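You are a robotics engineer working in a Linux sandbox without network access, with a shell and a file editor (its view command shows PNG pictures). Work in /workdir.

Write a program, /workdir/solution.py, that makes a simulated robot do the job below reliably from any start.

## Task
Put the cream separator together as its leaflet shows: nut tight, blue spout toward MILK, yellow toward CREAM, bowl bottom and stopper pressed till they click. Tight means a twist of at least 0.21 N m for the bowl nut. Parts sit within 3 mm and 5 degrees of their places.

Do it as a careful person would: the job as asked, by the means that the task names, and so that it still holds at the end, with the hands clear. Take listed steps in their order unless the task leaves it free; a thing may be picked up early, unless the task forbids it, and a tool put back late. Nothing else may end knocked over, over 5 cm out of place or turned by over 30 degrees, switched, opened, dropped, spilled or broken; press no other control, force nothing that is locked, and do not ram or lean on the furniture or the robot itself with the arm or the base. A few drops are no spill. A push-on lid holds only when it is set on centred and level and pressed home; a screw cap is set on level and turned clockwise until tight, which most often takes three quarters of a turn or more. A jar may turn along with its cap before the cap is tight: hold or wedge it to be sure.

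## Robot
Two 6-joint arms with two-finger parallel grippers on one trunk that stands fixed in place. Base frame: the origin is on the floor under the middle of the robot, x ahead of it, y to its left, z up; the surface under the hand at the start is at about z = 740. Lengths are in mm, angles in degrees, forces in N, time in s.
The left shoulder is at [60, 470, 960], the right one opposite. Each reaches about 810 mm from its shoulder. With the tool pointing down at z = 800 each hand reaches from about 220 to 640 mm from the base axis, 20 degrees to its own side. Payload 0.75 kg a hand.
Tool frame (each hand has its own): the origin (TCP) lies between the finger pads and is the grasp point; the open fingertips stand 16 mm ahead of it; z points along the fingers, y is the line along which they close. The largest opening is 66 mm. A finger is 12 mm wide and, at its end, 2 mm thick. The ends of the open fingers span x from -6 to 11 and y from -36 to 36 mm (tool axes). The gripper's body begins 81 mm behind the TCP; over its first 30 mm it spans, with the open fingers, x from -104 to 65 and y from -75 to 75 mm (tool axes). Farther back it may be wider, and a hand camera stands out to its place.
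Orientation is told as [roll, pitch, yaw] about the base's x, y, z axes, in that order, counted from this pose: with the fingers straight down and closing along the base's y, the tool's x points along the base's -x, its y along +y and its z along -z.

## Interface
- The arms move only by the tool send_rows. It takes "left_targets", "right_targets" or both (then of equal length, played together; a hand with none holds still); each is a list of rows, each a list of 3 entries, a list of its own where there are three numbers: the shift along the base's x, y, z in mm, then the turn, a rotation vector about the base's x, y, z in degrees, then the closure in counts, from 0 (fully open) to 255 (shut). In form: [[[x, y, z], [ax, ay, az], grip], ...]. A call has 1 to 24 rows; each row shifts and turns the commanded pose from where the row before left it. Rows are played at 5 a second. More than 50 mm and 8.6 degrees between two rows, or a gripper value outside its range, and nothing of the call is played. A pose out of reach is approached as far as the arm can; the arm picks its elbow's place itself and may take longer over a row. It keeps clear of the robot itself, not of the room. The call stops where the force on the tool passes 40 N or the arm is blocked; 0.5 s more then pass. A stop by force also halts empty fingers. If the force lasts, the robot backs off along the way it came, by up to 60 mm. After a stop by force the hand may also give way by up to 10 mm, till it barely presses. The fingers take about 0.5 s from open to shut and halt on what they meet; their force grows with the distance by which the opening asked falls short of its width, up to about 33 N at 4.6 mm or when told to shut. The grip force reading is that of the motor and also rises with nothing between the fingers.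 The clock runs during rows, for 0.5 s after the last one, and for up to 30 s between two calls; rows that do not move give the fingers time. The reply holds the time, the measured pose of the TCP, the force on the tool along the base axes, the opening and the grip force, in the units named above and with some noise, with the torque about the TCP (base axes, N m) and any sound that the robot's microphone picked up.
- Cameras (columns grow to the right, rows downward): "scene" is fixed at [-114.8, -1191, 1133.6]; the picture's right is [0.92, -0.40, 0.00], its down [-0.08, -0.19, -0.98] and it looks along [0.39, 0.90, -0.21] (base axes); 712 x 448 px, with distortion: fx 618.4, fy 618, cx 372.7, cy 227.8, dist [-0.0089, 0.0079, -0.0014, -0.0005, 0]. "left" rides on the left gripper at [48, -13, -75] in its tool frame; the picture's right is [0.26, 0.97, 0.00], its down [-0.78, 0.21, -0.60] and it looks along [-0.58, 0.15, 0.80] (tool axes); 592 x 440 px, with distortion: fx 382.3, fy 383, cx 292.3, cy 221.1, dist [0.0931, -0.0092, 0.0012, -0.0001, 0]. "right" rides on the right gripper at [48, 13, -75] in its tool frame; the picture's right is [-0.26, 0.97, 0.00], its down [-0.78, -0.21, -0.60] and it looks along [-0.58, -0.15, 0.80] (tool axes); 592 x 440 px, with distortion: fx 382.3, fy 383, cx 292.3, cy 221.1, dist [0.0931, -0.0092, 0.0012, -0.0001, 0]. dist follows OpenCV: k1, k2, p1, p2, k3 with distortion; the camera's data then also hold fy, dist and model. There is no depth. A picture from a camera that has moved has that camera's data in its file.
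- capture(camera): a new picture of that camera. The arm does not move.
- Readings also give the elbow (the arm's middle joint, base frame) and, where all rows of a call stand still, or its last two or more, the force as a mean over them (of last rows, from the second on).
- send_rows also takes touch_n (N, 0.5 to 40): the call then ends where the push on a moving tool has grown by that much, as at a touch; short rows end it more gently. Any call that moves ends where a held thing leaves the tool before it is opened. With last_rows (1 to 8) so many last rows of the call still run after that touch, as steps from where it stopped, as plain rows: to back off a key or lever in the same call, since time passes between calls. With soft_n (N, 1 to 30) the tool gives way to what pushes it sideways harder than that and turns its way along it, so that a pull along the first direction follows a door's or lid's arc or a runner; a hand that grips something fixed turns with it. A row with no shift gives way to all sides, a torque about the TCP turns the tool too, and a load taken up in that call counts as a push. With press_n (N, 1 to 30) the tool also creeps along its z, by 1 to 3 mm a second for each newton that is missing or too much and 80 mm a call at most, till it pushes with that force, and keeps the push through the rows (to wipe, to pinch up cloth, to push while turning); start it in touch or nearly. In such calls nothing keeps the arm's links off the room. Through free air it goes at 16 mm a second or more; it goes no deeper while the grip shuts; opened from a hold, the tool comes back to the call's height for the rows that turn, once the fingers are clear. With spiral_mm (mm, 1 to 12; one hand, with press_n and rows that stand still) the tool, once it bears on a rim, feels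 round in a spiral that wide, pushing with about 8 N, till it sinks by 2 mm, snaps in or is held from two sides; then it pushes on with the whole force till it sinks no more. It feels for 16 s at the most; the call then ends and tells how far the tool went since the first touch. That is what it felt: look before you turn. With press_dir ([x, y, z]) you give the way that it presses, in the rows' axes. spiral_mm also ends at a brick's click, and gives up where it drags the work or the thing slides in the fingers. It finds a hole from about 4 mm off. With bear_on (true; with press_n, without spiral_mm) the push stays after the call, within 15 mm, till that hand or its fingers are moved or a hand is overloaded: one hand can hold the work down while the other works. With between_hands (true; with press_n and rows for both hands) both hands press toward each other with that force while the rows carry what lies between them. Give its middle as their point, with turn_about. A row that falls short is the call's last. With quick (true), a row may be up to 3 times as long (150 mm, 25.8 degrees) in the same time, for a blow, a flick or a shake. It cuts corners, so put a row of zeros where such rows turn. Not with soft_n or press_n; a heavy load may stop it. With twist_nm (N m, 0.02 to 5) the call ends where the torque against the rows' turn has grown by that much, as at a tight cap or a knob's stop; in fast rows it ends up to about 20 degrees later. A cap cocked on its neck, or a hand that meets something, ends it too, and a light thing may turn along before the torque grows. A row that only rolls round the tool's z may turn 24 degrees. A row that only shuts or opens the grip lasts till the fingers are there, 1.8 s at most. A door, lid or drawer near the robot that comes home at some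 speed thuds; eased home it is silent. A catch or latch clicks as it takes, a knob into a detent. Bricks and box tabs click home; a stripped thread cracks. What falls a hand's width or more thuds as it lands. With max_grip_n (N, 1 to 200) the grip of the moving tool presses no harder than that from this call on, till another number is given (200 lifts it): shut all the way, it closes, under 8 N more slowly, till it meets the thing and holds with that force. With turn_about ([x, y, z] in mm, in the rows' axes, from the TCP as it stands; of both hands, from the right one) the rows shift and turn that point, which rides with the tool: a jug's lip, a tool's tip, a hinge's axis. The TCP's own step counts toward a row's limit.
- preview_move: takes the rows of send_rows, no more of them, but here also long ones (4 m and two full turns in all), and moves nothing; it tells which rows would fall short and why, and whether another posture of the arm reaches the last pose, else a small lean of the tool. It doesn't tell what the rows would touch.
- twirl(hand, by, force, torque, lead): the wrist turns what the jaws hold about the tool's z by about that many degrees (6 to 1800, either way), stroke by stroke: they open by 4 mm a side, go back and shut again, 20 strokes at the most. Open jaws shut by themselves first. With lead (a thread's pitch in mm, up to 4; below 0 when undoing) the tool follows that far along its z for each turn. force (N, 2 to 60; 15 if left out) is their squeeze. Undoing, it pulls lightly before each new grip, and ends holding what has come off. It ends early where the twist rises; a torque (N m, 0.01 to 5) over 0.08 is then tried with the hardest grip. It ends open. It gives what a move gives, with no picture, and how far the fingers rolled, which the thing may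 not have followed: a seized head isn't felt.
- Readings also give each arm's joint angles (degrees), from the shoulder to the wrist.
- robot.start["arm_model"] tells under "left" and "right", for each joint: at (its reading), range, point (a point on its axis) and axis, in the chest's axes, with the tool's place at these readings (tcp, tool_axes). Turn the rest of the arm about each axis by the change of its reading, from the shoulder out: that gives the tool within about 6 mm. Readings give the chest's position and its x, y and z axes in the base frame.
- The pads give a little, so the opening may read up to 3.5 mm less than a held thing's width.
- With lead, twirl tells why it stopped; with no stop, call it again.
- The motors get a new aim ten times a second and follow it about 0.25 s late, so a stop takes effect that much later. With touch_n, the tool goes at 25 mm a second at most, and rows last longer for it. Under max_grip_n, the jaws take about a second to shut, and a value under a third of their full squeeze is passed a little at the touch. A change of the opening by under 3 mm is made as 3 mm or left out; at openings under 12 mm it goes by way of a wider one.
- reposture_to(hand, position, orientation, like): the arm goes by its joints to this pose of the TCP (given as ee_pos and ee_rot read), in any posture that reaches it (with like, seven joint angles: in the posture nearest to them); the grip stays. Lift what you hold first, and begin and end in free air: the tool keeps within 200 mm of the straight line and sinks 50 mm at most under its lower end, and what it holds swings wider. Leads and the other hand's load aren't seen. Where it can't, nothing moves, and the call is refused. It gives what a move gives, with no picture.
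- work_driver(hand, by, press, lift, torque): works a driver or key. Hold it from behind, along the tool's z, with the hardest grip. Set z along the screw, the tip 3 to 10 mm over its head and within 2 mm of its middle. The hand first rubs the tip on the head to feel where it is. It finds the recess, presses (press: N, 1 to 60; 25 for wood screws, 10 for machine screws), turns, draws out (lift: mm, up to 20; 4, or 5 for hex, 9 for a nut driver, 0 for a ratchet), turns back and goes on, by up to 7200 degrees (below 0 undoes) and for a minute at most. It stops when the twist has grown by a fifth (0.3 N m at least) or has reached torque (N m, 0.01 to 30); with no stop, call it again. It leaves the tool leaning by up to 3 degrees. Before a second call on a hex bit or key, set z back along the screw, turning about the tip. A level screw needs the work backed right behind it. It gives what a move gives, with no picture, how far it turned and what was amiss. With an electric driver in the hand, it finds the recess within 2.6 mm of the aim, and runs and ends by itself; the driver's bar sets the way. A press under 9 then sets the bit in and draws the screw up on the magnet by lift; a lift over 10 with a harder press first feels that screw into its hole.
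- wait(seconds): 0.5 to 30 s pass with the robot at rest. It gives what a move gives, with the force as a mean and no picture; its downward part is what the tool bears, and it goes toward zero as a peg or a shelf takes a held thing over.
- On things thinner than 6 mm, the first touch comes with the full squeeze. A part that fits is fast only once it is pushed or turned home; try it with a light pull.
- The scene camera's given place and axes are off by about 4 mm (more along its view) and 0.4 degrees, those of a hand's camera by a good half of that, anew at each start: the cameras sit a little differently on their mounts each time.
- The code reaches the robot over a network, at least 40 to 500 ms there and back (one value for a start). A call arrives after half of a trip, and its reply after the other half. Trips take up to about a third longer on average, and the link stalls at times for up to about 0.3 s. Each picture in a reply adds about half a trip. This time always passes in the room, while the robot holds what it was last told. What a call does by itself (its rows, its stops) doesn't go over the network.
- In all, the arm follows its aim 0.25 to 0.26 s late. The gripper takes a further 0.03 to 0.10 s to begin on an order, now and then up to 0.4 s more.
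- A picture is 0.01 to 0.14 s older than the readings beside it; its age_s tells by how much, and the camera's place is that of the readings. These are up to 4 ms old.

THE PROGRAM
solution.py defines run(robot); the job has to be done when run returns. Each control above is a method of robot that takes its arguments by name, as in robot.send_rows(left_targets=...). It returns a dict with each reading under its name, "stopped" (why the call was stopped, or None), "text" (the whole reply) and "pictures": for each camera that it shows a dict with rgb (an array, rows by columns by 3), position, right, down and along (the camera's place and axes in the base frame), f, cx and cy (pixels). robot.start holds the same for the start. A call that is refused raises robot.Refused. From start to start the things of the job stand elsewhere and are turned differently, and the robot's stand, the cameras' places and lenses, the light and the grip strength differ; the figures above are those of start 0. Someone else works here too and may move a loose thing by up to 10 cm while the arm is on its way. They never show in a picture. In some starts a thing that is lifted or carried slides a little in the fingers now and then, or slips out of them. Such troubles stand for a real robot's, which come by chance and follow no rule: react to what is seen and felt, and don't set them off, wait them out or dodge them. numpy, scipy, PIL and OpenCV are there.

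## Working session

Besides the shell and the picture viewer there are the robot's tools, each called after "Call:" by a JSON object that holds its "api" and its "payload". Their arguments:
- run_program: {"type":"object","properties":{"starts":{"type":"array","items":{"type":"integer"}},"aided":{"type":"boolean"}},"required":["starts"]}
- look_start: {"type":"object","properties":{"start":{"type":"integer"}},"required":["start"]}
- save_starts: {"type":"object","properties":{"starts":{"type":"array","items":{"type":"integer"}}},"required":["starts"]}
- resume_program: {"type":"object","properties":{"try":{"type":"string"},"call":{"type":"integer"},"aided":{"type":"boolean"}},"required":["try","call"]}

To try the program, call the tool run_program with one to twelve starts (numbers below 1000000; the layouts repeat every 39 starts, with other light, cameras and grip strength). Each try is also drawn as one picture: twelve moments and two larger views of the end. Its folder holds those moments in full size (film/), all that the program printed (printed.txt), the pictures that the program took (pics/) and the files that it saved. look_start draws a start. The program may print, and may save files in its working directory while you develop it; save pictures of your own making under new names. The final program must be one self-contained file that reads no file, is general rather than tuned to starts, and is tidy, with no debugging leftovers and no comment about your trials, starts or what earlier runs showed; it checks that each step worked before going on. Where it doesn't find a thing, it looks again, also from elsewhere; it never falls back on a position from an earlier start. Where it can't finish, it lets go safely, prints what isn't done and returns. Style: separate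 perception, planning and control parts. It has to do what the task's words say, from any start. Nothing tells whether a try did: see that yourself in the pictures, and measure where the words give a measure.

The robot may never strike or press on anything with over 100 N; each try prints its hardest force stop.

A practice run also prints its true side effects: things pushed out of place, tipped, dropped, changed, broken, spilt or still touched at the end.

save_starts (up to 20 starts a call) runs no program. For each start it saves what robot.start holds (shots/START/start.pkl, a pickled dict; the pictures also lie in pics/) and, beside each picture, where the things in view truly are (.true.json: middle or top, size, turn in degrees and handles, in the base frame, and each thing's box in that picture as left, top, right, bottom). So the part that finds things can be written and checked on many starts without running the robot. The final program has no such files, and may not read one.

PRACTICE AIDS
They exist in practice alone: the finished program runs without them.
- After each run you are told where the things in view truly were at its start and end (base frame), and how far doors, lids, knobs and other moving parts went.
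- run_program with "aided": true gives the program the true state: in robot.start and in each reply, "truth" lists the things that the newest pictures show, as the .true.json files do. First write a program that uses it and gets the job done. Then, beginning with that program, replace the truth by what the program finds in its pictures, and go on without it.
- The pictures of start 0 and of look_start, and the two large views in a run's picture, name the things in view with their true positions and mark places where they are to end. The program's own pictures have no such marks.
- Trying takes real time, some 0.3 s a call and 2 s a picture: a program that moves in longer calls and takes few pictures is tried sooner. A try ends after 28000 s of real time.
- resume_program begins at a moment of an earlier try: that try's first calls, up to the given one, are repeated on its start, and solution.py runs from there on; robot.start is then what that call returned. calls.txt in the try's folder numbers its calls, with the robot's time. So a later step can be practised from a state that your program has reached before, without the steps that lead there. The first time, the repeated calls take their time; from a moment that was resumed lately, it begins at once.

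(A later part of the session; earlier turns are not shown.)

```bash
cd /workdir; cat src/25_scene* src/35_job*
```

```text
# ======================================================================================
# Perception: finding the parts, and the arms' errors with them
# ======================================================================================

@dataclass(frozen=True)
class Kind:
    """How a thing is known: by its clearest circles, and by the colour along one more; each is (radius, height)."""
    count: int
    circles: tuple
    paint: tuple
    colour: object = lambda r, g, b: True
    support: float = 0.55


KINDS = {
    "base": Kind(1, ((48, 66), (50.1, 57.9), (55.9, 57.9), (11.9, 68.9)), (53, 58), lambda r, g, b: b < r),
    "bottom": Kind(1, ((35.8, 19), (37.7, 16), (43, 8), (43, 0)), (25, 19), lambda r, g, b: g > 0.7 * r),
    "ring": Kind(1, ((38.3, 9.3), (43.4, 9.3)), (41, 4.9), lambda r, g, b: g < 0.6 * r),
    "disc": Kind(4, ((32.9, 0), (13.5, 22), (10.4, 22)), (26, 6.3)),
    "hood": Kind(1, ((41.9, 33.9), (18, 65), (10.6, 65)), (31, 43.5), lambda r, g, b: g > 0.65 * r),
    "nut": Kind(1, ((15.8, 14), (6.1, 14)), (11, 14), lambda r, g, b: b < 0.66 * r, support=0.5),
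    "blue": Kind(1, ((45.8, 65), (49.1, 65), (54.9, 58)), (52.5, 58), lambda r, g, b: b > 0.95 * r),
    "yellow": Kind(1, ((45.8, 53), (49.1, 53), (54.9, 46)), (52.5, 46), lambda r, g, b: b < 0.8 * g and g > 0.65 * r),
    "chamber": Kind(1, ((55, 12.9), (27.1, 39), (25.4, 39)), (42, 13), lambda r, g, b: b > 0.45 * r),
    "float": Kind(1, ((22, 9.7), (22, 0), (5.9, 24)), (15, 9.8), lambda r, g, b: g < 0.62 * r),
    "can": Kind(1, ((64.9, 78), (62.4, 78)), (25, 16)),
    "holder": Kind(1, ((24, 22), (6.6, 22)), (15, 22), lambda r, g, b: g > 0.58 * r),
    "stopper": Kind(1, (), (9.3, 78), lambda r, g, b: r < 130, support=0.46),
}

ALL_ROUND = np.arange(0, 360, 0.25) * DEG
KNOB = 78.0
STOPPER_RESTS = ((9.5, 91.3), (17.0, 84.5))
LYING_STOPPER = Shape(edges=[[(x0 - KNOB, side * r0, 0), (x1 - KNOB, side * r1, 0)] for side in (-1, 1)
                             for r0, x0, r1, x1 in ((9.2, 87, 9.2, 68), (4, 66, 4, 21), (6, 14, 6, 4), (0, 88, 8, 88))])


def circle_points(radius, z, count=24):
    angles = np.linspace(0, 2 * np.pi, count, endpoint=False)
    return np.c_[radius * np.cos(angles), radius * np.sin(angles), np.full(count, z)]


def axis_difference(a, b):
    """The twist that nudges b's origin and axis onto a's."""
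    return np.concatenate([a[..., :3, 3] - b[..., :3, 3], np.cross(b[..., :3, 2], a[..., :3, 2])], axis=-1)


class Thing:
    """A thing at one place, with what is known of that place beforehand and the sightings of it there."""

    def __init__(self, kind, at, doubt):
        self.kind, self.shape = kind, SHAPES[kind]
        self.pose, self.anchor, self.doubt = at, at, doubt
        self.sightings = []
        self.votes = np.zeros(len(ALL_ROUND))
        self.placed = False

    @classmethod
    def on_table(cls, kind, at):
        if kind == "stopper":
            level = aimed(at, unit(at[:3, 2] * [1, 1, 0]))
            return cls(kind, pose(np.r_[at[:2, 3], TABLE + 10], level), spread(50, 3, 5, 20))
        upright = pose(np.r_[at[:2, 3], TABLE + (4.5 if kind == "ring" else 0)], aimed(at, UP))
        return cls(kind, upright, spread(50, 5, 1) if kind == "ring" else spread(50, 0.1, 0.05))

    @property
    def place(self):
        return self.pose[:3, 3]

    @property
    def evidence(self):
        return np.inf if self.placed else sum((seen.support - 0.4) * seen.share for seen in self.sightings)

    @property
    def paleness(self):
        """Blue over red: low for brass, high for steel."""
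        ratios = [seen.colour[2] / seen.colour[0] for seen in self.sightings if seen.colour is not None]
        return np.median(ratios or [1.0])

    def shown_in(self, picture):
        return any(seen.q is picture.q for seen in self.sightings)

    def orient(self, picture, others):
        """Turns the thing about its axis to where its boxes fit the pictures so far best."""
        self.votes += np.maximum(picture.turn_scores(self.shape, pose(self.place), ALL_ROUND, others), 0) ** 2
        self.pose = pose(self.place, turn(2, ALL_ROUND[self.votes.argmax()]))


def stopper_guesses(picture, plan):
    """Poses of a lying stopper whose knob would be one of the dark, colourless spots."""
    red, _, blue = cv2.split(cv2.GaussianBlur(picture.rgb, (0, 0), 1.5))
    dull = np.clip((190 - red - 2 * np.abs(red - blue)) / 70, 0, 1) * np.clip(6 * blue / (red + 1) - 1.6, 0, 1)
    dull = plan.at_height(sample(dull * picture.usable, plan.pixels), 12)
    spot, around = (cv2.GaussianBlur(dull, (0, 0), size / plan.cell) for size in (4, 14))
    points, directions = LYING_STOPPER.contour(np.zeros(3), 4)
    tries = twist_grid(steps(6, 1.5), steps(6, 1.5), about_z=np.arange(0, 360, 2.5) * DEG)
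    for place in plan.peaks(spot - around, 0.15, 4):
        poses = nudged(pose(np.r_[place, TABLE + 12]), tries)
        scores = picture.agreement(points, directions, poses)
        scores += 0.6 * sample(spot, (poses[:, :2, 3] - plan.corner) / plan.cell)
        for height, tilt in STOPPER_RESTS if scores.max() > 0.45 else ():
            knob = poses[scores.argmax()]
            knob = nudged(knob, np.r_[(knob[:3, 3] - plan.eye) * (12 - height) / plan.height, 0, 0, 0])
            yield from knob @ turn(2, steps(6, 3) * DEG) @ turn(1, tilt * DEG) @ shift(z=-KNOB)


def detect(picture, kinds, rough, known=()):
    """The things of these kinds that stand on the table in the picture, as (kind, sighting).

    With rough, the camera's pose is still some millimetres and degrees off.
    """
    plan, found = Plan(picture), []
    for kind in kinds:
        looks, shape = KINDS[kind], SHAPES[kind]
        if kind == "stopper":
            guesses, doubt, tries = stopper_guesses(picture, plan), spread(5, 8, 3, 5) if rough else spread(5, 1.5, 1.5, 5), None
        else:
            score = np.mean([plan.circle(*circle) for circle in looks.circles], axis=0)
            guesses = [Thing.on_table(kind, pose(np.r_[place, 0])).pose
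                       for place in plan.peaks(score, 0.17, looks.count + 2)]
            doubt = spread(5, 8, 3) if rough else spread(5, 5 if kind == "ring" else 1.5, 0.7)
        for guess in guesses:
            if kind != "stopper":
                ray = (guess[:3, 3] - plan.eye) / -plan.height
                tries = twist_grid(*[steps(1.5, 1.5)] * 2, steps(12 if rough else 4.5 * (kind == "ring"), 1.5))
                tries[:, :2] += tries[:, 2:3] * ray[:2]
            seen = picture.fit(shape, guess, doubt, tries, known, boxes=False)
            if seen is not None and seen.support > looks.support:
                seen.colour = picture.colour(apply(seen.pose, circle_points(*looks.paint)))
                if seen.colour is not None and looks.colour(*seen.colour):
                    found.append((kind, seen))
    accepted, standing = [], list(known)
    for kind, seen in sorted(found, key=lambda f: -f[1].support - 0.002 * SHAPES[f[0]].radius):
        points, _, share = picture.contour(SHAPES[kind], seen.pose, 6, standing, boxes=False)
        points = apply(seen.pose, points)
        if share > 0.4 and all(np.percentile(other.shape.distance(apply(inverse(other.pose), points)), 10) > 0
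                               for other in standing):
            accepted.append((kind, seen))
            standing.append(Thing(kind, seen.pose, None))
    return accepted


def ink_blueness(base, middle, pictures):
    """Above 0 for a blue word about this heading on the base's wall, below for a brown one, 0 if none is seen."""
    angles, heights = np.meshgrid(middle + steps(16, 0.25) * DEG, np.arange(19, 25.5, 0.25))
    word = base.place + np.dstack([50.1 * np.cos(angles), 50.1 * np.sin(angles), heights])
    outwards = np.array([np.cos(middle), np.sin(middle), 0])
    for picture in sorted(pictures, key=lambda p: -unit(p.eye[:3, 3] - word[0, 64]) @ outwards):
        if (unit(picture.eye[:3, 3] - word[0, 64]) @ outwards > 0.3
                and picture.shows(word[::5, ::8].reshape(-1, 3), [base]).mean() > 0.9):
            tones = np.log(sample(picture.rgb, picture.pixels(word)) + 5)
            red, _, blue = cv2.split(tones - cv2.blur(tones, (31, 1)))
            if np.median(tones[..., 1] - tones[..., 0]) > -0.45 and red.std() > 0.05:
                return 1 - (red * blue).sum() / (red * red).sum()
    return 0.0


def milk_heading(base, pictures):
    """The way that the label's blue word, MILK, points: square to the line of the tabs. None if it isn't seen."""
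    line = heading(base.pose[:3, 0])
    for front in (line, line + np.pi):
        inks = [ink_blueness(base, front + side * 26 * DEG, pictures) for side in (1, -1)]
        note("inks", front=front / DEG, inks=inks)
        if abs(inks[0] - inks[1]) > 0.35:
            return front + np.sign(inks[0] - inks[1]) * np.pi / 2
    return None


def find_held(picture, held):
    """Sights a part in the hand near its last pose there, or where it may have slid or swung to between the pads."""
    hand = picture.camera.model.hand_pose(picture.q)
    pads = hand @ shift(z=-6)
    slides = nudged(np.eye(4), np.vstack([twist_grid(steps(8, 1), 0, np.arange(-4, 11), 0, steps(24, 1.5) * DEG),
                                          twist_grid(0, 0, np.arange(-2, 7), steps(14, 1) * DEG, steps(9, 1.5) * DEG)]))
    poses = pads @ slides @ inverse(pads) @ held.pose
    points, directions, _ = picture.contour(held.shape, held.pose, 12, (), boxes=False)
    guesses = held.pose, poses[picture.agreement(points, directions, poses).argmax()]
    found = [picture.fit(held.shape, guess, spread(3, 3, 4, 0.01), twist_grid(*[steps(reach, 0.75)] * 3), boxes=False)
             for guess, reach in zip(guesses, (3, 1.5))]
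    scores = [0 if seen is None else seen.support - doubt for seen, doubt in zip(found, (0, 0.03))]
    seen = found[np.argmax(scores)]
    note("held", scores=np.array(scores), moved=seen and axis_difference(seen.pose, held.pose), draw=(picture, [(held.shape, seen.pose)] if seen else []))
    if max(scores) < 0.36:
        return None
    if held.shape.boxes and (turned := picture.turned_to_fit(held.shape, seen.pose)) is not None:
        note("held nozzle", off=difference(turned, held.pose))
        seen.relative = inverse(picture.eye) @ turned
    return seen


def find_near(picture, thing, others, reach, rise):
    """A part as the picture shows it at its seat, or up to reach beside and rise above that; or None."""
    beside = [steps(reach, 0.75)] * 2
    if thing.kind == "stopper":
        fits = [(spread(2, 3, 2), twist_grid(*beside, (0, 3), *[steps(4, 0.8) * DEG] * 2), 0)]
    else:
        fits = [(spread(2, 0.3, 0.2), twist_grid(*beside), 0),
                (spread(2, 3, 2), twist_grid(*beside, np.arange(-1.5, rise, 0.75)), 0.03)]
    if thing.kind == "ring":
        fits.append((spread(2, 2, 3), twist_grid(*[steps(6, 1)] * 2, (3, 5, 7), *[steps(9, 3) * DEG] * 2), 0.03))
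    best, least = None, 0.4
    for doubt, tries, handicap in fits:
        seen = picture.fit(thing.shape, thing.pose, doubt, tries, others, boxes=False)
        note("near", support=seen and seen.support, share=seen and seen.share, off=seen and axis_difference(seen.pose, thing.pose))
        if seen is not None and seen.support - handicap > least and seen.pose[2, 3] > thing.place[2] - 3.5:
            best, least = seen, seen.support - handicap
    if best is None or (thing.kind == "ring" and best.share < 0.45):
        return None
    colour = picture.colour(apply(best.pose, circle_points(*KINDS[thing.kind].paint)), others)
    if colour is not None and not KINDS[thing.kind].colour(*colour):
        return None
    at = picture.turned_to_fit(thing.shape, best.pose) if thing.shape.boxes else best.pose
    return None if at is None else Thing(thing.kind, at, None)


def find_leaflet(base, pictures):
    """The leaflet that stands behind the base, by its foot and its slanting sides."""
    at = pose(base.place + [200, 0, 0])
    for edges, tries in (([[(0, -170, 1), (0, 170, 1)]], twist_grid(steps(70, 2), about_z=steps(12, 0.5) * DEG)),
                         ([[(0, y, 1), (80, y, 158)] for y in (-210, 210)], twist_grid(y=steps(90, 2)))):
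        poses = nudged(at, tries)
        contour = Shape(edges=edges).contour(np.zeros(3), 8)
        at = poses[sum(np.maximum(picture.agreement(*contour, poses), 0) ** 2 for picture in pictures).argmax()]
    return Thing("leaflet", at, None)


class Scene:
    """What stands where. Every sighting also serves to work out the arms' errors.

    Former things no longer stand where they were sighted. Odds tell, over the table, where to look for a missing one.
    """

    FLOOR = np.diag(spread(0.2, 0.3, 0.25, 0.25) ** 2)
    GRID = twist_grid(np.arange(230, 760, 25), np.arange(-720, 460, 25), TABLE + 5)[:, :3]

    def __init__(self, cameras):
        self.cameras = cameras
        self.things = []
        self.former = []
        self.fixtures = []
        self.in_hand = None
        self.odds = np.ones(len(self.GRID))

    def all_of(self, kind):
        return [thing for thing in self.things if thing.kind == kind]

    def loose(self, kind):
        return [thing for thing in self.all_of(kind) if not thing.placed]

    def remove(self, thing):
        if thing in self.things:
            self.things.remove(thing)
            self.former.append(thing)

    def add_loose(self, thing):
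        thing.anchor, thing.doubt = thing.pose, spread(3, 3, 5)
        self.things.append(thing)

    def suspect(self, place):
        """Something has gone astray near this place."""
        distance = np.linalg.norm((self.GRID - place)[:, :2], axis=1)
        self.odds += 4 * np.exp(-(distance / 110) ** 2) + 0.5 * np.exp(-distance / 200)

    def likeliest_spot(self):
        """Among or near the known things, but not under one of them."""
        outline = self.outline()
        odds = self.odds * [np.exp(min(cv2.pointPolygonTest(outline, p[:2], True) + 30, 0) / 25) for p in self.GRID]
        for thing in self.things + self.fixtures:
            local = apply(inverse(thing.pose), self.GRID)
            covered = np.linalg.norm(local[:, :2], axis=1) < thing.shape.outline[:, 0].max(initial=0) + 10
            odds[(covered & (thing.kind != "stopper")) | (thing.shape.distance(local) < 10)] = 0
        distance = np.linalg.norm(self.GRID[:, None] - self.GRID, axis=2)
        return self.GRID[(np.exp(-(distance / 45) ** 2) @ odds).argmax()]

    def outline(self):
        """The hull of all places where things have stood."""
        return cv2.convexHull(np.array([thing.place[:2] for thing in self.things + self.former], np.float32))

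    def rule_out(self, spot):
        self.odds *= 1 - 0.7 * np.exp(-(np.linalg.norm(self.GRID - spot, axis=1) / 60) ** 2)

    def _expected(self, kind):
        return KINDS[kind].count - (kind == self.in_hand)

    def missing(self):
        return [kind for kind in KINDS if len(self.all_of(kind)) < self._expected(kind)]

    def _keep_best(self):
        self.things = [thing for kind in KINDS
                       for thing in sorted(self.all_of(kind), key=lambda t: -t.evidence)[:self._expected(kind)]]

    def _take_in(self, picture, kinds, rough=False):
        """Adds the things of these kinds that the picture shows."""
        known = [thing for thing in self.things if thing.placed or thing.kind not in kinds]
        for kind, seen in detect(picture, kinds, rough, known):
            near = [thing for thing in self.loose(kind)
                    if np.linalg.norm((thing.place - seen.pose[:3, 3])[:2]) < (45 if rough else 10)]
            if not near:
                near.append(Thing.on_table(kind, seen.pose))
                self.things += near
            if not near[0].shown_in(picture):
                near[0].sightings.append(seen)

    def _sight(self, picture, thing, held):
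        """Fits a thing near where it is thought to be; None where it is out of view."""
        middle = apply(inverse(picture.eye) @ thing.pose, np.array([0, 0, thing.shape.height / 2]))
        if not (40 < middle[2] < 450 and np.hypot(*middle[:2]) < middle[2] + thing.shape.radius):
            return None
        others = [other for other in [*self.things, *held] if other is not thing
                  and np.linalg.norm(other.place - thing.place) < 350]
        seen = picture.fit(thing.shape, thing.pose, spread(3, 2, 1, 3), twist_grid(*[steps(3, 0.75)] * 2), others,
                           boxes=False)
        if seen is not None:
            seen.colour = picture.colour(apply(seen.pose, circle_points(*KINDS[thing.kind].paint)), others)
        return seen

    def _note_view(self, picture):
        """Takes from a picture which way nozzles and tabs point, and which parts of the table have been seen."""
        for thing in self.things:
            if thing.shape.boxes and thing.shown_in(picture):
                thing.orient(picture, [other for other in self.things if other is not thing
                                       and np.linalg.norm(other.place - thing.place) < 200])
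        near = np.linalg.norm(self.GRID - picture.eye[:3, 3], axis=1) < 480
        seen = picture.shows(self.GRID[near], self.things)
        around = np.mean([picture.shows(self.GRID[near] + off) for off in circle_points(40, 10, 8)], axis=0)
        self.odds[near] *= 1 - 0.85 * seen * around ** 4

    def survey(self, pictures):
        """Finds all things anew: first roughly, then with the arms' errors known from that."""
        for rough in (True, False):
            self.things = []
            for picture in pictures:
                self._take_in(picture, KINDS, rough)
            self._keep_best()
            self.adjust(12)
        for picture in pictures:
            self._note_view(picture)

    def update(self, picture, held=()):
        """Sights the known things, drops those that should show in the picture but don't, and adds missing ones."""
        for thing in [thing for thing in self.things if thing.sightings or not thing.placed]:
            seen = self._sight(picture, thing, held)
            if seen is not None and seen.share > 0.15 and seen.support > KINDS[thing.kind].support - 0.11:
                thing.sightings.append(seen)
            elif seen is not None and seen.share > 0.6 and seen.support < 0.33 and not thing.placed:
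                note("gone", kind=thing.kind, s=seen.support, share=seen.share, draw=(picture, [(thing.shape, thing.pose)]))
                self.remove(thing)
                self.suspect(thing.place)
        if self.missing():
            self._take_in(picture, self.missing())
            self._keep_best()
        self.adjust()
        self._note_view(picture)

    def renew(self, thing):
        """The thing, moved to its last sighting if the earlier ones don't agree with that."""
        seen = thing.sightings[-1]
        if np.linalg.norm(axis_difference(seen.pose, thing.pose) * [1, 1, 0, 40, 40, 0]) < 2:
            return thing
        moved = Thing(thing.kind, aimed(pose(seen.pose[:3, 3], thing.pose), seen.pose[:3, 2]), thing.doubt)
        moved.anchor, moved.sightings, moved.votes = thing.anchor, [thing.sightings.pop()], thing.votes
        self.remove(thing)
        self.things.append(moved)
        self.adjust()
        return moved

    def adjust(self, rounds=4):
        """Fits the arms' errors and the things' poses to all sightings."""
        things = [thing for thing in self.things + self.former if thing.sightings]
        size = len(ArmModel.SPREAD)
        first = size * len(self.cameras)
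        prior = 1 / np.concatenate([ArmModel.SPREAD] * len(self.cameras) + [t.doubt for t in things]) ** 2
        for done in range(rounds):
            normal = np.diag(prior)
            pull = -prior * np.concatenate([camera.model.errors for camera in self.cameras]
                                           + [axis_difference(t.pose, t.anchor) for t in things])
            for n, camera in enumerate(self.cameras):
                pairs = [(k, seen) for k, thing in enumerate(things) for seen in thing.sightings
                         if seen.camera is camera]
                if not pairs:
                    continue
                q = np.array([seen.q for _, seen in pairs])
                poses = camera.model.hand_pose(q) @ np.array([seen.in_hand for _, seen in pairs])
                twists = camera.model.error_twists(q)
                twists[..., :3] += np.cross(twists[..., 3:], poses[:, None, :3, 3])
                for (k, seen), at, twist in zip(pairs, poses, twists):
                    miss = axis_difference(at, things[k].pose)
                    weight = seen.weight @ np.linalg.inv(3 * np.eye(6) + self.FLOOR @ seen.weight)
                    weight = weight / (1 + miss @ weight @ miss / (12 * 3.0 ** max(rounds - 5 - done, 0)))
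                    rows = np.c_[twist.T, -np.eye(6)]
                    columns = np.r_[n * size:(n + 1) * size, first + 6 * k:first + 6 * k + 6]
                    normal[np.ix_(columns, columns)] += rows.T @ weight @ rows
                    pull[columns] -= rows.T @ weight @ miss
            step = np.linalg.solve(normal, pull)
            for camera, change in zip(self.cameras, step[:first].reshape(-1, size)):
                camera.model.errors += change
            for thing, change in zip(things, step[first:].reshape(-1, 6)):
                axis = thing.pose[:3, 2]
                thing.pose = nudged(thing.pose, np.r_[change[:3], change[3:] - (change[3:] @ axis) * axis])


# ======================================================================================
# Planning: the leaflet's steps
# ======================================================================================

@dataclass(frozen=True)
class Step:
    """A part, the kind that it fits onto, and the heights of its foot above the table.

    It begins to fit closely at entry and is home at seat. It falls the last drop, or is screwed down the last thread.
    With play, it can stand off the middle of its seat.
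    """
    name: str
    kind: str
    onto: str
    seat: float
    entry: float
    drop: float = 0.0
    thread: float = 0.0
    clicks: bool = False
    play: bool = False


STEPS = (
    Step("bowl bottom", "bottom", "base", 69, 83, clicks=True),
    Step("rubber ring", "ring", "bottom", 77, 89, drop=10.5),
    Step("first steel disc", "disc", "bottom", 90, 133),
    Step("second steel disc", "disc", "bottom", 98, 133),
    Step("third steel disc", "disc", "bottom", 106, 133),
    Step("brass disc", "disc", "bottom", 114, 133),
    Step("bowl hood", "hood", "bottom", 82, 90),
    Step("bowl nut", "nut", "bottom", 147, 161, thread=10.4),
    Step("blue spout", "blue", "base", 58, 67, drop=2, play=True),
    Step("yellow spout", "yellow", "blue", 116, 123, drop=2, play=True),
    Step("float chamber", "chamber", "yellow", 162, 169, drop=2, play=True),
    Step("float", "float", "chamber", 175, 201, drop=2, play=True),
    Step("milk can", "can", "chamber", 189, 201, drop=2, play=True),
    Step("stopper", "stopper", "can", 203, 218, drop=3, clicks=True),
)


def seat_of(step, base, milk):
    """The pose of a step's part at home on the base, whose label points to MILK along the heading milk."""
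    return pose(base.place + step.seat * UP, turn(2, milk + np.pi * (step.kind == "yellow")))


def goal_of(step, base, milk):
    """Where the hand has to bring a step's part."""
    top = max([base.shape.height] + [other.seat + SHAPES[other.kind].height for other in STEPS[:STEPS.index(step)]])
    short = step.drop + step.thread
    return Goal(shift(z=short) @ seat_of(step, base, milk), top + 14 - step.seat - short, 60 * DEG * bool(step.thread))


def is_down(thing, seat):
    """Whether a part rests level at the height of its seat. The slim stopper's height shows only roughly."""
    off = thing.place - seat[:3, 3]
    return (np.hypot(*off[:2]) < 4.5 and abs(off[2]) < (7 if thing.kind == "stopper" else 2)
            and lean(thing.pose) < 3.5 * DEG)


def misfit(thing, seat):
    """How far a part stands off the middle, or its nozzle off its way, as a share of what is allowed."""
    off = difference(thing.pose, seat)
    return max(np.hypot(*off[:2]) / 3, abs(off[5]) / (5 * DEG) * bool(thing.shape.boxes))
```

```bash
cd /workdir; cat src/30_planning*
```

```text
# ======================================================================================
# Planning: grips, views and routes
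# ======================================================================================

@dataclass(frozen=True)
class Grip:
    """How a part is taken: by its wall at a radius, or (radius 0) across its axis.

    The fingertips go down to the height tip and the fingers' middle crosses the part at the height middle.
    The hand comes in with the opening wide, finds the part to measure width, and lets go with narrow.
    It may lean by the tilts, and stand askew to a lying part by up to skew, in degrees.
    """
    radius: float
    tip: float
    middle: float
    width: float
    wide: float
    narrow: float
    tilts: tuple = (0, 5, -5, 10, -10, 15, -15, 20, -20, 25, 30, 35, 40, 45)
    skew: float = 0


GRIPS = {
    "bottom": Grip(0, 42, 54, 19.8, 44, 36),
    "ring": Grip(40.85, 1.2, 3.5, 5.1, 22, 13),
    "disc": Grip(0, 15.8, 19, 27, 48, 38),
    "hood": Grip(0, 55.5, 60.5, 36, 56, 48),
    "nut": Grip(0, 3.5, 8.5, 31.6, 52, 44),
    "blue": Grip(47.7, 59.4, 62.7, 3.8, 22, 10),
    "yellow": Grip(47.7, 47, 50.5, 3.8, 22, 12),
    "chamber": Grip(0, 21, 30, 55.2, 66, 66),
    "float": Grip(0, 12, 18, 11.8, 32, 20),
    "can": Grip(0, 18.5, 24, 22, 35, 30, (0, 5, -5, 10, -10, 15)),
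    "stopper": Grip(0, 4.5, KNOB, 18.4, 34, 30, (40, 45, 50, 55, 60, 65, 70, 80, 90, 100, 110, 120)),
}
SPARE_GRIPS = {
    "blue": [Grip(47.7, 60.5, 63, 3.8, 11, 10)],
    "can": [Grip(63.65, 60, 70, 2.5, 24, 14)],
    "stopper": [Grip(0, 4.5, middle, width, wide, width + 12, (55, 65, 75, 90, 105, 115, 125), skew)
                for middle, width, wide, skew in ((54, 8, 24, 0), (34, 8, 24, 0), (44, 8, 33, 45), (83, 18.4, 29, 30))],
}

TURNS = np.arange(0, 360, 10) * DEG
FROM_NOZZLE = np.array([0, 15, -15, 30, -30, 45, -45, 90, -90, 135, -135, 180]) * DEG
APPROACH = 60.0


@dataclass(eq=False)
class Hold:
    """The hand's pose on a part."""
    cost: float
    hand: np.ndarray
    grip: Grip


@cache
def holds(kind):
    ways = [(grip, tilt * DEG) for grip in [GRIPS[kind], *SPARE_GRIPS.get(kind, ())] for tilt in grip.tilts]
    if kind == "stopper":
        return [Hold(abs(tilt - 50 * DEG) / (30 * DEG) if grip is GRIPS[kind] else 2 + abs(tilt - 90 * DEG) / (30 * DEG),
                     shift(z=grip.middle) @ pointing_down(0, tilt) @ turn(2, roll) @ shift(z=grip.tip), grip)
                for grip, tilt in ways for roll in (0, np.pi)]
    found = []
    for grip, tilt in ways:
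        depth = (grip.middle - grip.tip - 3.0 * abs(np.sin(tilt))) / np.cos(tilt)
        for side in (1, -1) if grip.radius else (0,):
            hand = shift(0, side * grip.radius, grip.middle) @ pointing_down(0, tilt) @ shift(z=depth)
            cost = abs(tilt) / (25 * DEG) + (tilt / (20 * DEG)) ** 2 + 6 * (grip is not GRIPS[kind])
            for angle in FROM_NOZZLE if SHAPES[kind].boxes else [0]:
                found.append(Hold(cost + min(abs(angle) / (35 * DEG), 1) ** 2,
                                  turn(2, angle - side * np.pi / 2) @ hand, grip))
    return found


def hold_turns(kind, at):
    """The turns about a part's axis that leave a hold the same hold, and bring the hand from above."""
    if SHAPES[kind].boxes:
        return np.eye(4)[None]
    return turn(2, TURNS if at[2, 2] > 0.5 else heading(at[2, :2]) + np.pi + steps(30, 5) * DEG)


@cache
def hand_points(opening):
    """Points over the fingers, the camera and the gripper's body, and the room that each needs about it."""
    levels = np.array([0, 0.04, 0.08, 0.13, 0.2, 0.3, 0.4, 0.55, 0.7, 0.85, 1, 1.25])[:, None, None]
    fingers = np.concatenate([tip + (root - tip) * levels for tip, root in finger_corners(opening)])
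    fingers = np.concatenate([fingers, (fingers + np.roll(fingers, 1, axis=1)) / 2]).reshape(-1, 3)
    rail = twist_grid([-27, -5, 17], np.linspace(-69, 69, 8), [-94, -116])[:, :3]
    housing = twist_grid(np.linspace(-101, -45, 4), [-17, 0, 17], [-114, -132, -148])[:, :3]
    camera = twist_grid([35, 50], [-14, 0, 14], -99)[:, :3]
    wrist = twist_grid(z=[-145, -168, -192, -216])[:, :3]
    groups = fingers, rail, housing, camera, wrist
    return np.vstack(groups), np.repeat([0.0, 8, 8, 14, 44], [len(group) for group in groups])


@cache
def part_points(kind):
    shape = SHAPES[kind]
    points = [circle_points(r, z, int(8 + r / 3)) for r, z in shape.outline[:-1]]
    return np.vstack(points + [box.points for box in shape.boxes])


def resting(kind, at):
    """The pose in which a part rests on the table when it is set down from this one."""
    if kind != "stopper":
        return pose(np.r_[at[:2, 3], TABLE], aimed(at, UP))
    if at[2, 3] < TABLE + 20 and abs(at[2, 2]) < 0.2:
        return at
    return pose(np.r_[at[:2, 3], TABLE + 10.5], aimed(at, unit(at[:3, 2] * [1, 1, 0] + [1e-6, 0, 0])))


def lifted(hand, at, height):
    """The hand's pose once it has lifted a part from a pose: straight up, or a lying one partly towards the wrist."""
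    way = UP - hand[..., :3, 2] * (at[2, 2] < 0.5)
    moved = hand.copy()
    moved[..., :3, 3] += height * way / way[..., 2:]
    return moved


def strain(model, q):
    """The cost of postures: high near a joint's end and with the forearm rolled, infinite out of reach."""
    room = model.room(q) / DEG
    cost = np.maximum(1 - room / 22, 0) ** 2 * 3 + np.nan_to_num(q[..., 3] / (75 * DEG)) ** 2
    return np.where(room > 4, cost + np.nan_to_num(q[..., 5] / (200 * DEG)) ** 2, np.inf)


def cheapest(costs, extra):
    """The index and total of the least cost, where extra(index) is worked out only while it can matter."""
    best, least = None, np.inf
    for index in np.argsort(costs):
        if costs[index] >= least:
            break
        total = costs[index] + extra(index)
        if total < least:
            best, least = index, total
    return best, least


def squeeze(gap, least, ample):
    """The cost of passing something by this gap."""
    return np.inf if gap < least else 3 * max(1 - (gap - least) / (ample - least), 0) ** 2


def closely(gap):
    """What a gap counts as where the fingers are meant to come close."""
    return np.minimum(5.5 + 4 * gap, gap + 8)


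@dataclass(eq=False)
class Goal:
    """Where a part is to go, from how far above it comes down, and by how much it is turned clockwise there."""
    pose: np.ndarray
    above: float
    sweep: float = 0.0


@dataclass
class Carry:
    """One arm's way to take a part to a goal: the hand's poses on the part as it lies and as it ends."""
    cost: float
    side: str
    grip: Grip
    pick: np.ndarray
    place: np.ndarray


class Planner:
    """Plans among a set of things. A load is a held part's kind and its pose in the hand frame."""

    def __init__(self, cameras, things):
        self.cameras = cameras
        self.things = list(things)
        self.ends = {}

    def changed(self, without=(), added=()):
        return Planner(self.cameras, [thing for thing in self.things if thing not in without] + list(added))

    def gaps(self, side, q, opening, load=None, close=()):
        """For each posture, the least distance of arm and load from anything. The close things may come nearer."""
        model = self.cameras[side].model
        points, needs = hand_points(round(opening))
        if load is not None:
            carried = apply(load[1], part_points(load[0]))
            points, needs = np.vstack([points, carried]), np.r_[needs, np.zeros(len(carried))]
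        forearm = apply(model.frames(q)[3], twist_grid(z=-np.arange(40, 280, 40))[:, :3])
        points = np.concatenate([apply(model.hand_pose(q), points), forearm], axis=1)
        needs = np.r_[needs, np.full(forearm.shape[1], 40.0)]
        x, y, z = np.moveaxis(points, -1, 0)
        gaps = np.minimum(closely(z - TABLE) if close else z - TABLE, np.maximum(x - 175, z - 836))
        gaps = np.minimum(gaps, np.maximum(np.hypot(x - model.shoulder[0], np.abs(y) - abs(model.shoulder[1])) - 95,
                                           z - 1010))
        for thing in self.things:
            middle = apply(thing.pose, np.array([0, 0, thing.shape.height / 2]))
            reach = np.hypot(thing.shape.radius, thing.shape.height / 2) + 40 + needs
            near = ((points - middle) ** 2).sum(axis=-1) < reach ** 2
            if near.any():
                distance = thing.shape.distance(apply(inverse(thing.pose), points[near]))
                gaps[near] = np.minimum(gaps[near], closely(distance) if thing in close else distance)
        return (gaps - needs).min(axis=1)

    def _best_turn(self, side, part, hands, costs, moves, opening, close):
        """The cheapest of these poses of the hand on a part, where the hand also makes the moves from it."""
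        model = self.cameras[side].model
        q = model.joints(np.stack([move(part @ hands) for move in moves], axis=1))
        smooth = np.abs(np.diff(q, axis=1)).max(axis=(1, 2)) < 60 * DEG
        costs = np.where(smooth, costs + strain(model, q).max(axis=1), np.inf)
        index, cost = cheapest(costs, lambda k: squeeze(self.gaps(side, q[k], opening, close=close).min(), 4, 9))
        return (None if index is None else hands[index]), cost

    def _skewed(self, stopper, grip):
        """Turns of a hold on a lying stopper, and their costs: the closing fingers swing it square to them."""
        middle = shift(*apply(stopper.pose, grip.middle * UP))

        def room(poses):
            points = apply(poses, part_points("stopper"))
            return np.array([other.shape.distance(apply(inverse(other.pose), points)).min()
                             for other in self.things if other is not stopper])

        turns, costs, needed = [], [], np.minimum(room(stopper.pose) - 1.5, 3)
        for skew in steps(grip.skew, 15) * DEG:
            swung = middle @ turn(2, skew * np.array([0.5, 1])) @ inverse(middle) @ stopper.pose
            if (room(swung) > needed).all():
                turns.append(inverse(stopper.pose) @ swung[1] @ hold_turns("stopper", stopper.pose))
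                costs.append(np.full(len(turns[-1]), abs(skew) / (30 * DEG)))
        return np.concatenate(turns), np.concatenate(costs)

    def pick(self, side, thing, hold):
        turns, costs = hold_turns(thing.kind, thing.pose), 0
        if hold.grip.skew:
            turns, costs = self._skewed(thing, hold.grip)
        moves = [lambda hand: lifted(hand, thing.pose, 20)]
        moves += [lambda hand, back=back: hand @ shift(z=-back) for back in (0, 15, 35, APPROACH)]
        close = [thing] + [other for other in self.things if other.kind == "rest" and thing.kind == "ring"
                           or other.placed and thing.place[2] > TABLE + 40]
        return self._best_turn(side, thing.pose, turns @ hold.hand, costs, moves, hold.grip.wide, close)

    def place(self, side, kind, goal, hold):
        moves = [lambda hand, up=up: shift(z=up * goal.above) @ hand for up in (1, 0.6, 0.3, 0)]
        turned = goal.pose @ turn(2, -goal.sweep / 2) @ inverse(goal.pose)
        moves += [lambda hand: turned @ hand @ shift(z=-20), lambda hand: turned @ turned @ hand @ shift(z=-45)]
        moves += [lambda hand: turned @ turned @ hand] if goal.sweep else []
        close = [thing for thing in self.things if thing.placed] + [Thing(kind, goal.pose, None)]
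        return self._best_turn(side, goal.pose, hold_turns(kind, goal.pose) @ hold.hand, 0, moves, hold.grip.narrow, close)

    def carry(self, thing, goal, sides=HANDS):
        """The best way for one arm to take the thing to the goal, or None."""
        options = list(itertools.product(sides, holds(thing.kind)))
        rest = self.changed(without=[thing])
        if thing not in self.things:
            self.things.append(thing)
        plan = {thing: lambda side, hold: self.pick(side, thing, hold),
                goal: lambda side, hold: rest.place(side, thing.kind, goal, hold)}
        carries = {}

        def extra(index):
            side, hold = options[index]
            for end in sorted(plan, key=lambda end: (end, side, hold) not in self.ends):
                if (end, side, hold) not in self.ends:
                    self.ends[end, side, hold] = plan[end](side, hold)
                if self.ends[end, side, hold][0] is None:
                    return np.inf
            (pick, pick_cost), (place, place_cost) = (self.ends[end, side, hold] for end in plan)
            carries[index] = Carry(hold.cost + pick_cost + place_cost, side, hold.grip, pick, place)
            return pick_cost + place_cost

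        return carries.get(cheapest([hold.cost for _, hold in options], extra)[0])

    def pick_cost(self, thing):
        """The cost of the best way to take the thing at all."""
        options = list(itertools.product(HANDS, holds(thing.kind)))
        return cheapest([hold.cost for _, hold in options], lambda k: self.pick(options[k][0], thing, options[k][1])[1])[1]

    def free_spots(self, thing, area):
        """Poses in which the thing could be set down within the area's outline, well clear of all else."""
        x, y = (np.arange(low, high, 30.0) for low, high in zip(area.min(axis=(0, 1)), area.max(axis=(0, 1))))
        places = [np.r_[p, TABLE] for p in itertools.product(x, y) if cv2.pointPolygonTest(area, p, False) > 0]
        lying = resting(thing.kind, thing.pose)
        centred = shift(*-apply(lying, thing.shape.height / 2 * UP)[:2], -TABLE) @ lying
        turns = TURNS[::3] if thing.shape.boxes or thing.kind == "stopper" else np.zeros(1)
        spots = (np.array([pose(place) for place in places])[:, None] @ turn(2, turns) @ centred).reshape(-1, 4, 4)
        points, room = apply(spots, part_points(thing.kind)), np.full(len(spots), np.inf)
        for other in self.things:
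            if other is not thing:
                room = np.minimum(room, other.shape.distance(apply(inverse(other.pose), points)).min(axis=1))
        return spots[room > 22], room[room > 22]

    def _ease(self, side, kind, poses):
        """A quick guess, with nothing in the way, at the cost of taking hold of a part at each of these poses."""
        model = self.cameras[side].model
        hands = np.array([hold.hand for hold in holds(kind)])
        costs = np.array([hold.cost for hold in holds(kind)])
        if kind == "stopper":
            poses = poses @ turn(2, np.arctan2(poses[:, 2, 1], poses[:, 2, 0]) + np.pi)
        elif SHAPES[kind].boxes:
            hands, costs = hands[costs < 6], costs[costs < 6]
        else:
            hands, costs = (turn(2, TURNS[::3])[:, None] @ hands).reshape(-1, 4, 4), np.tile(costs, len(TURNS[::3]))
        return (strain(model, model.joints(poses[:, None] @ hands @ shift(z=-APPROACH))) + costs).min(axis=1)

    def relay(self, thing, goal, area, later):
        """The best spot to set a thing down, from where it can go to the goal by the later planner.

        Returns the cost of both ways, the spot and the carry to it; or None.
        """
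        spots, room = self.changed(added=later.things).free_spots(thing, area)
        ease = {side: self._ease(side, thing.kind, spots) for side in HANDS}
        first = {side: self._ease(side, thing.kind, thing.pose[None])[0] for side in HANDS}
        second = {side: self._ease(side, thing.kind, goal.pose[None])[0] if thing.kind != "stopper" else 0
                  for side in HANDS}
        guess = (np.min([ease[side] + first[side] for side in HANDS], axis=0)
                 + np.min([ease[side] + second[side] for side in HANDS], axis=0)
                 + 2 * np.maximum(1 - room / 90, 0) + np.linalg.norm(spots[:, :3, 3] - thing.place, axis=1) / 600)
        later, found = later.changed(without=[thing]), []
        for attempt in range(14):
            index = guess.argmin()
            if not np.isfinite(guess[index]) or (found and attempt > 3):
                break
            spot, moved = Goal(spots[index], 35), Thing(thing.kind, spots[index], None)
            guess += 2.5 * np.exp(-(np.linalg.norm((spots - spot.pose)[:, :3] * [40, 40, 40, 1], axis=(1, 2)) / 70) ** 2)
            onward = later.carry(moved, goal)
            later.things.remove(moved)
            there = onward and self.carry(thing, spot)
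            if there:
                found.append((there.cost + onward.cost, spot, there))
        return min(found, key=lambda option: option[0], default=None)

    def refuge(self, side, held, in_hand, grip, area):
        """A spot where a held thing can be set down as it is held, and the hand's pose on it there."""
        hold = Hold(0, inverse(in_hand), grip)
        spots, room = self.free_spots(held, area)
        places = {}

        def extra(index):
            places[index], cost = self.place(side, held.kind, Goal(spots[index], 35), hold)
            return cost

        index, _ = cheapest(np.linalg.norm(spots[:, :3, 3] - held.place, axis=1) / 100 - np.minimum(room, 60) / 20, extra)
        if index is None:
            raise Trouble("there is no spot to set the part down")
        return Goal(spots[index], 35), places[index]

    def stroke(self, nut):
        """The side, the hand's pose on the nut and the clockwise sweep from it of the best stroke for screwing."""
        options = []
        for side, hold in itertools.product(HANDS, holds("nut")):
            model, hands = self.cameras[side].model, turn(2, -np.r_[TURNS, TURNS]) @ hold.hand
            q = model.joints(nut.pose @ hands)
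            costs = np.maximum(strain(model, q), strain(model, model.joints(nut.pose @ hands @ shift(z=-45))))
            costs[1:] += np.where(np.abs(np.diff(q, axis=0)).max(axis=1) < 25 * DEG, 0, np.inf)
            options += [(hold.cost + costs[k:k + count + 1].max() + 20 / count, side, hands[k], TURNS[count],
                         q[k:k + count + 1:2]) for k in range(len(TURNS)) for count in (18, 14, 10, 6)]
        close = [thing for thing in self.things if thing.placed]
        index, _ = cheapest([option[0] for option in options], lambda k: squeeze(
            self.gaps(options[k][1], options[k][4], GRIPS["nut"].narrow, close=close).min(), 4, 9))
        if index is None:
            raise Trouble("no arm can turn the nut")
        return options[index][1:4]

    def poke(self, top, yaws=TURNS):
        """The side and the pose in which the shut fingers' lowest edge presses on a point from above."""
        options = []
        for side, tilt in itertools.product(HANDS, np.arange(0, 45, 5) * DEG):
            model = self.cameras[side].model
            hands = pose(top) @ pointing_down(yaws, tilt) @ shift(x=-4.0 * (tilt > 0))
            q = model.joints(np.stack([hands, shift(z=35) @ hands], axis=1))
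            options += zip(strain(model, q).max(axis=1) + (tilt / (15 * DEG)) ** 2, [side] * len(q), hands, q)
        close = [thing for thing in self.things if thing.placed]
        index, _ = cheapest([option[0] for option in options],
                            lambda k: squeeze(self.gaps(options[k][1], options[k][3], 0, close=close).min(), 2, 7))
        if index is None:
            raise Trouble("no arm can press there")
        return options[index][1:3]

    def route(self, side, start, end, opening, load=None):
        """Postures that lead from start to end clear of everything: the shortest way through a net of postures."""
        model, ends = self.cameras[side].model, np.array([start, end])
        hands, tight = model.hand_pose(ends), self.gaps(side, ends, opening, load)

        def margins(q):
            away = np.linalg.norm(model.hand_pose(q)[:, None, :3, 3] - hands[:, :3, 3], axis=2)
            return self.gaps(side, q, opening, load) - np.minimum((tight + 0.25 * away - 2).min(axis=1), 24)

        scatter = np.random.default_rng(0)
        vias = np.vstack([
            [self._raised(model, hand, lift, tuck) for hand in hands for lift in (30, 70, 130) for tuck in (1, 0.8)],
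            start + (end - start) * scatter.uniform(-0.1, 1.1, (250, 1))
            + scatter.normal([0, -10, -5, 0, 0, 0], [10, 20, 20, 5, 20, 5], (250, 6)) * DEG])
        vias = vias[model.room(vias) > 4 * DEG]
        nodes = np.vstack([ends, vias[margins(vias) > 0]])
        ways = (nodes[:, None] - nodes) * [3, 3, 2, 1, 1, 0.7]
        costs, checked = np.linalg.norm(ways, axis=2) + 0.2, set()
        while len(checked) < 1500:
            onward, path = dijkstra(costs, indices=1, return_predecessors=True)[1], [0]
            while path[-1] != 1 and onward[0] >= 0:
                path.append(onward[path[-1]])
            legs = [leg for leg in zip(path, path[1:]) if leg not in checked]
            if not legs:
                break
            for a, b in legs:
                q = np.linspace(nodes[a], nodes[b], int(np.abs(ways[a, b]).max() / (4 * DEG)) + 2)
                costs[a, b] = costs[b, a] = costs[a, b] + 4 * squeeze(margins(q).min(), -10, 0)
                checked |= {(a, b), (b, a)}
        if legs or path[-1] != 1:
            raise Trouble(f"the {side} arm has no clear way")
        return nodes[path[1:]]

    @staticmethod
    def _raised(model, hand, lift, tuck):
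        """The posture with the hand raised, and drawn in as far as asked or needed."""
        wrist = apply(hand, np.array([0, 0, -model.tool - FINGERTIPS[2, 3]])) - model.shoulder
        height = wrist[2] + lift
        out = np.hypot(*wrist[:2])
        farthest = np.sqrt(max(max(np.linalg.norm(wrist), 575) ** 2 - height ** 2, 0))
        scale = min(max(tuck, min(270 / out, 1)), farthest / out)
        return model.joints(shift(*(wrist[:2] * (scale - 1)), height - wrist[2]) @ hand)

    def view(self, postures, point, distance, shun=(), side_on=UP):
        """The side and posture for a good look at a point, from the arms' postures; not from near the shunned places."""
        options = []
        for side, start in postures.items():
            camera = self.cameras[side]
            lens = camera.mount[:3, 3]
            ray = unit([-10, 0, 0] - lens)
            facing = inverse(aimed(np.eye(4), -ray))
            slants = np.array([np.eye(4)] + [turn(2, a) @ turn(1, s * DEG) for a in TURNS[::4] for s in (15, 30, 50)])
            frames = (pose(point) @ slants @ shift(z=distance))[:, None] @ turn(2, TURNS[::2])
            frames = frames.reshape(-1, 4, 4)
            q = camera.model.joints(frames @ facing @ pose(-lens))
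            costs = strain(camera.model, q) + 12 * (1 - frames[:, :3, 2] @ side_on) + 0.3 * np.abs(q - start).sum(axis=1)
            for place in shun:
                costs += 3 * np.exp(-((frames[:, :3, 3] - place) ** 2).sum(axis=1) / 90 ** 2)
            options += [(cost, side, posture, frame[:3, 3]) for cost, posture, frame in zip(costs, q, frames)
                        if np.isfinite(cost)]
        patch = point + np.vstack([circle_points(25, 0, 8), np.zeros(3)])

        def extra(index):
            _, side, q, eye = options[index]
            hidden = np.zeros(len(patch), bool)
            for thing in self.things:
                local = inverse(thing.pose)
                if 20 < np.linalg.norm((thing.place - point)[:2]) < 200:
                    hidden |= thing.shape.hides(apply(local, patch), apply(local, eye))
            return 5 * hidden.mean() + squeeze(self.gaps(side, q[None], 66)[0], 15, 30)

        index, _ = cheapest([option[0] for option in options], extra)
        return None if index is None else options[index][1:3]
```

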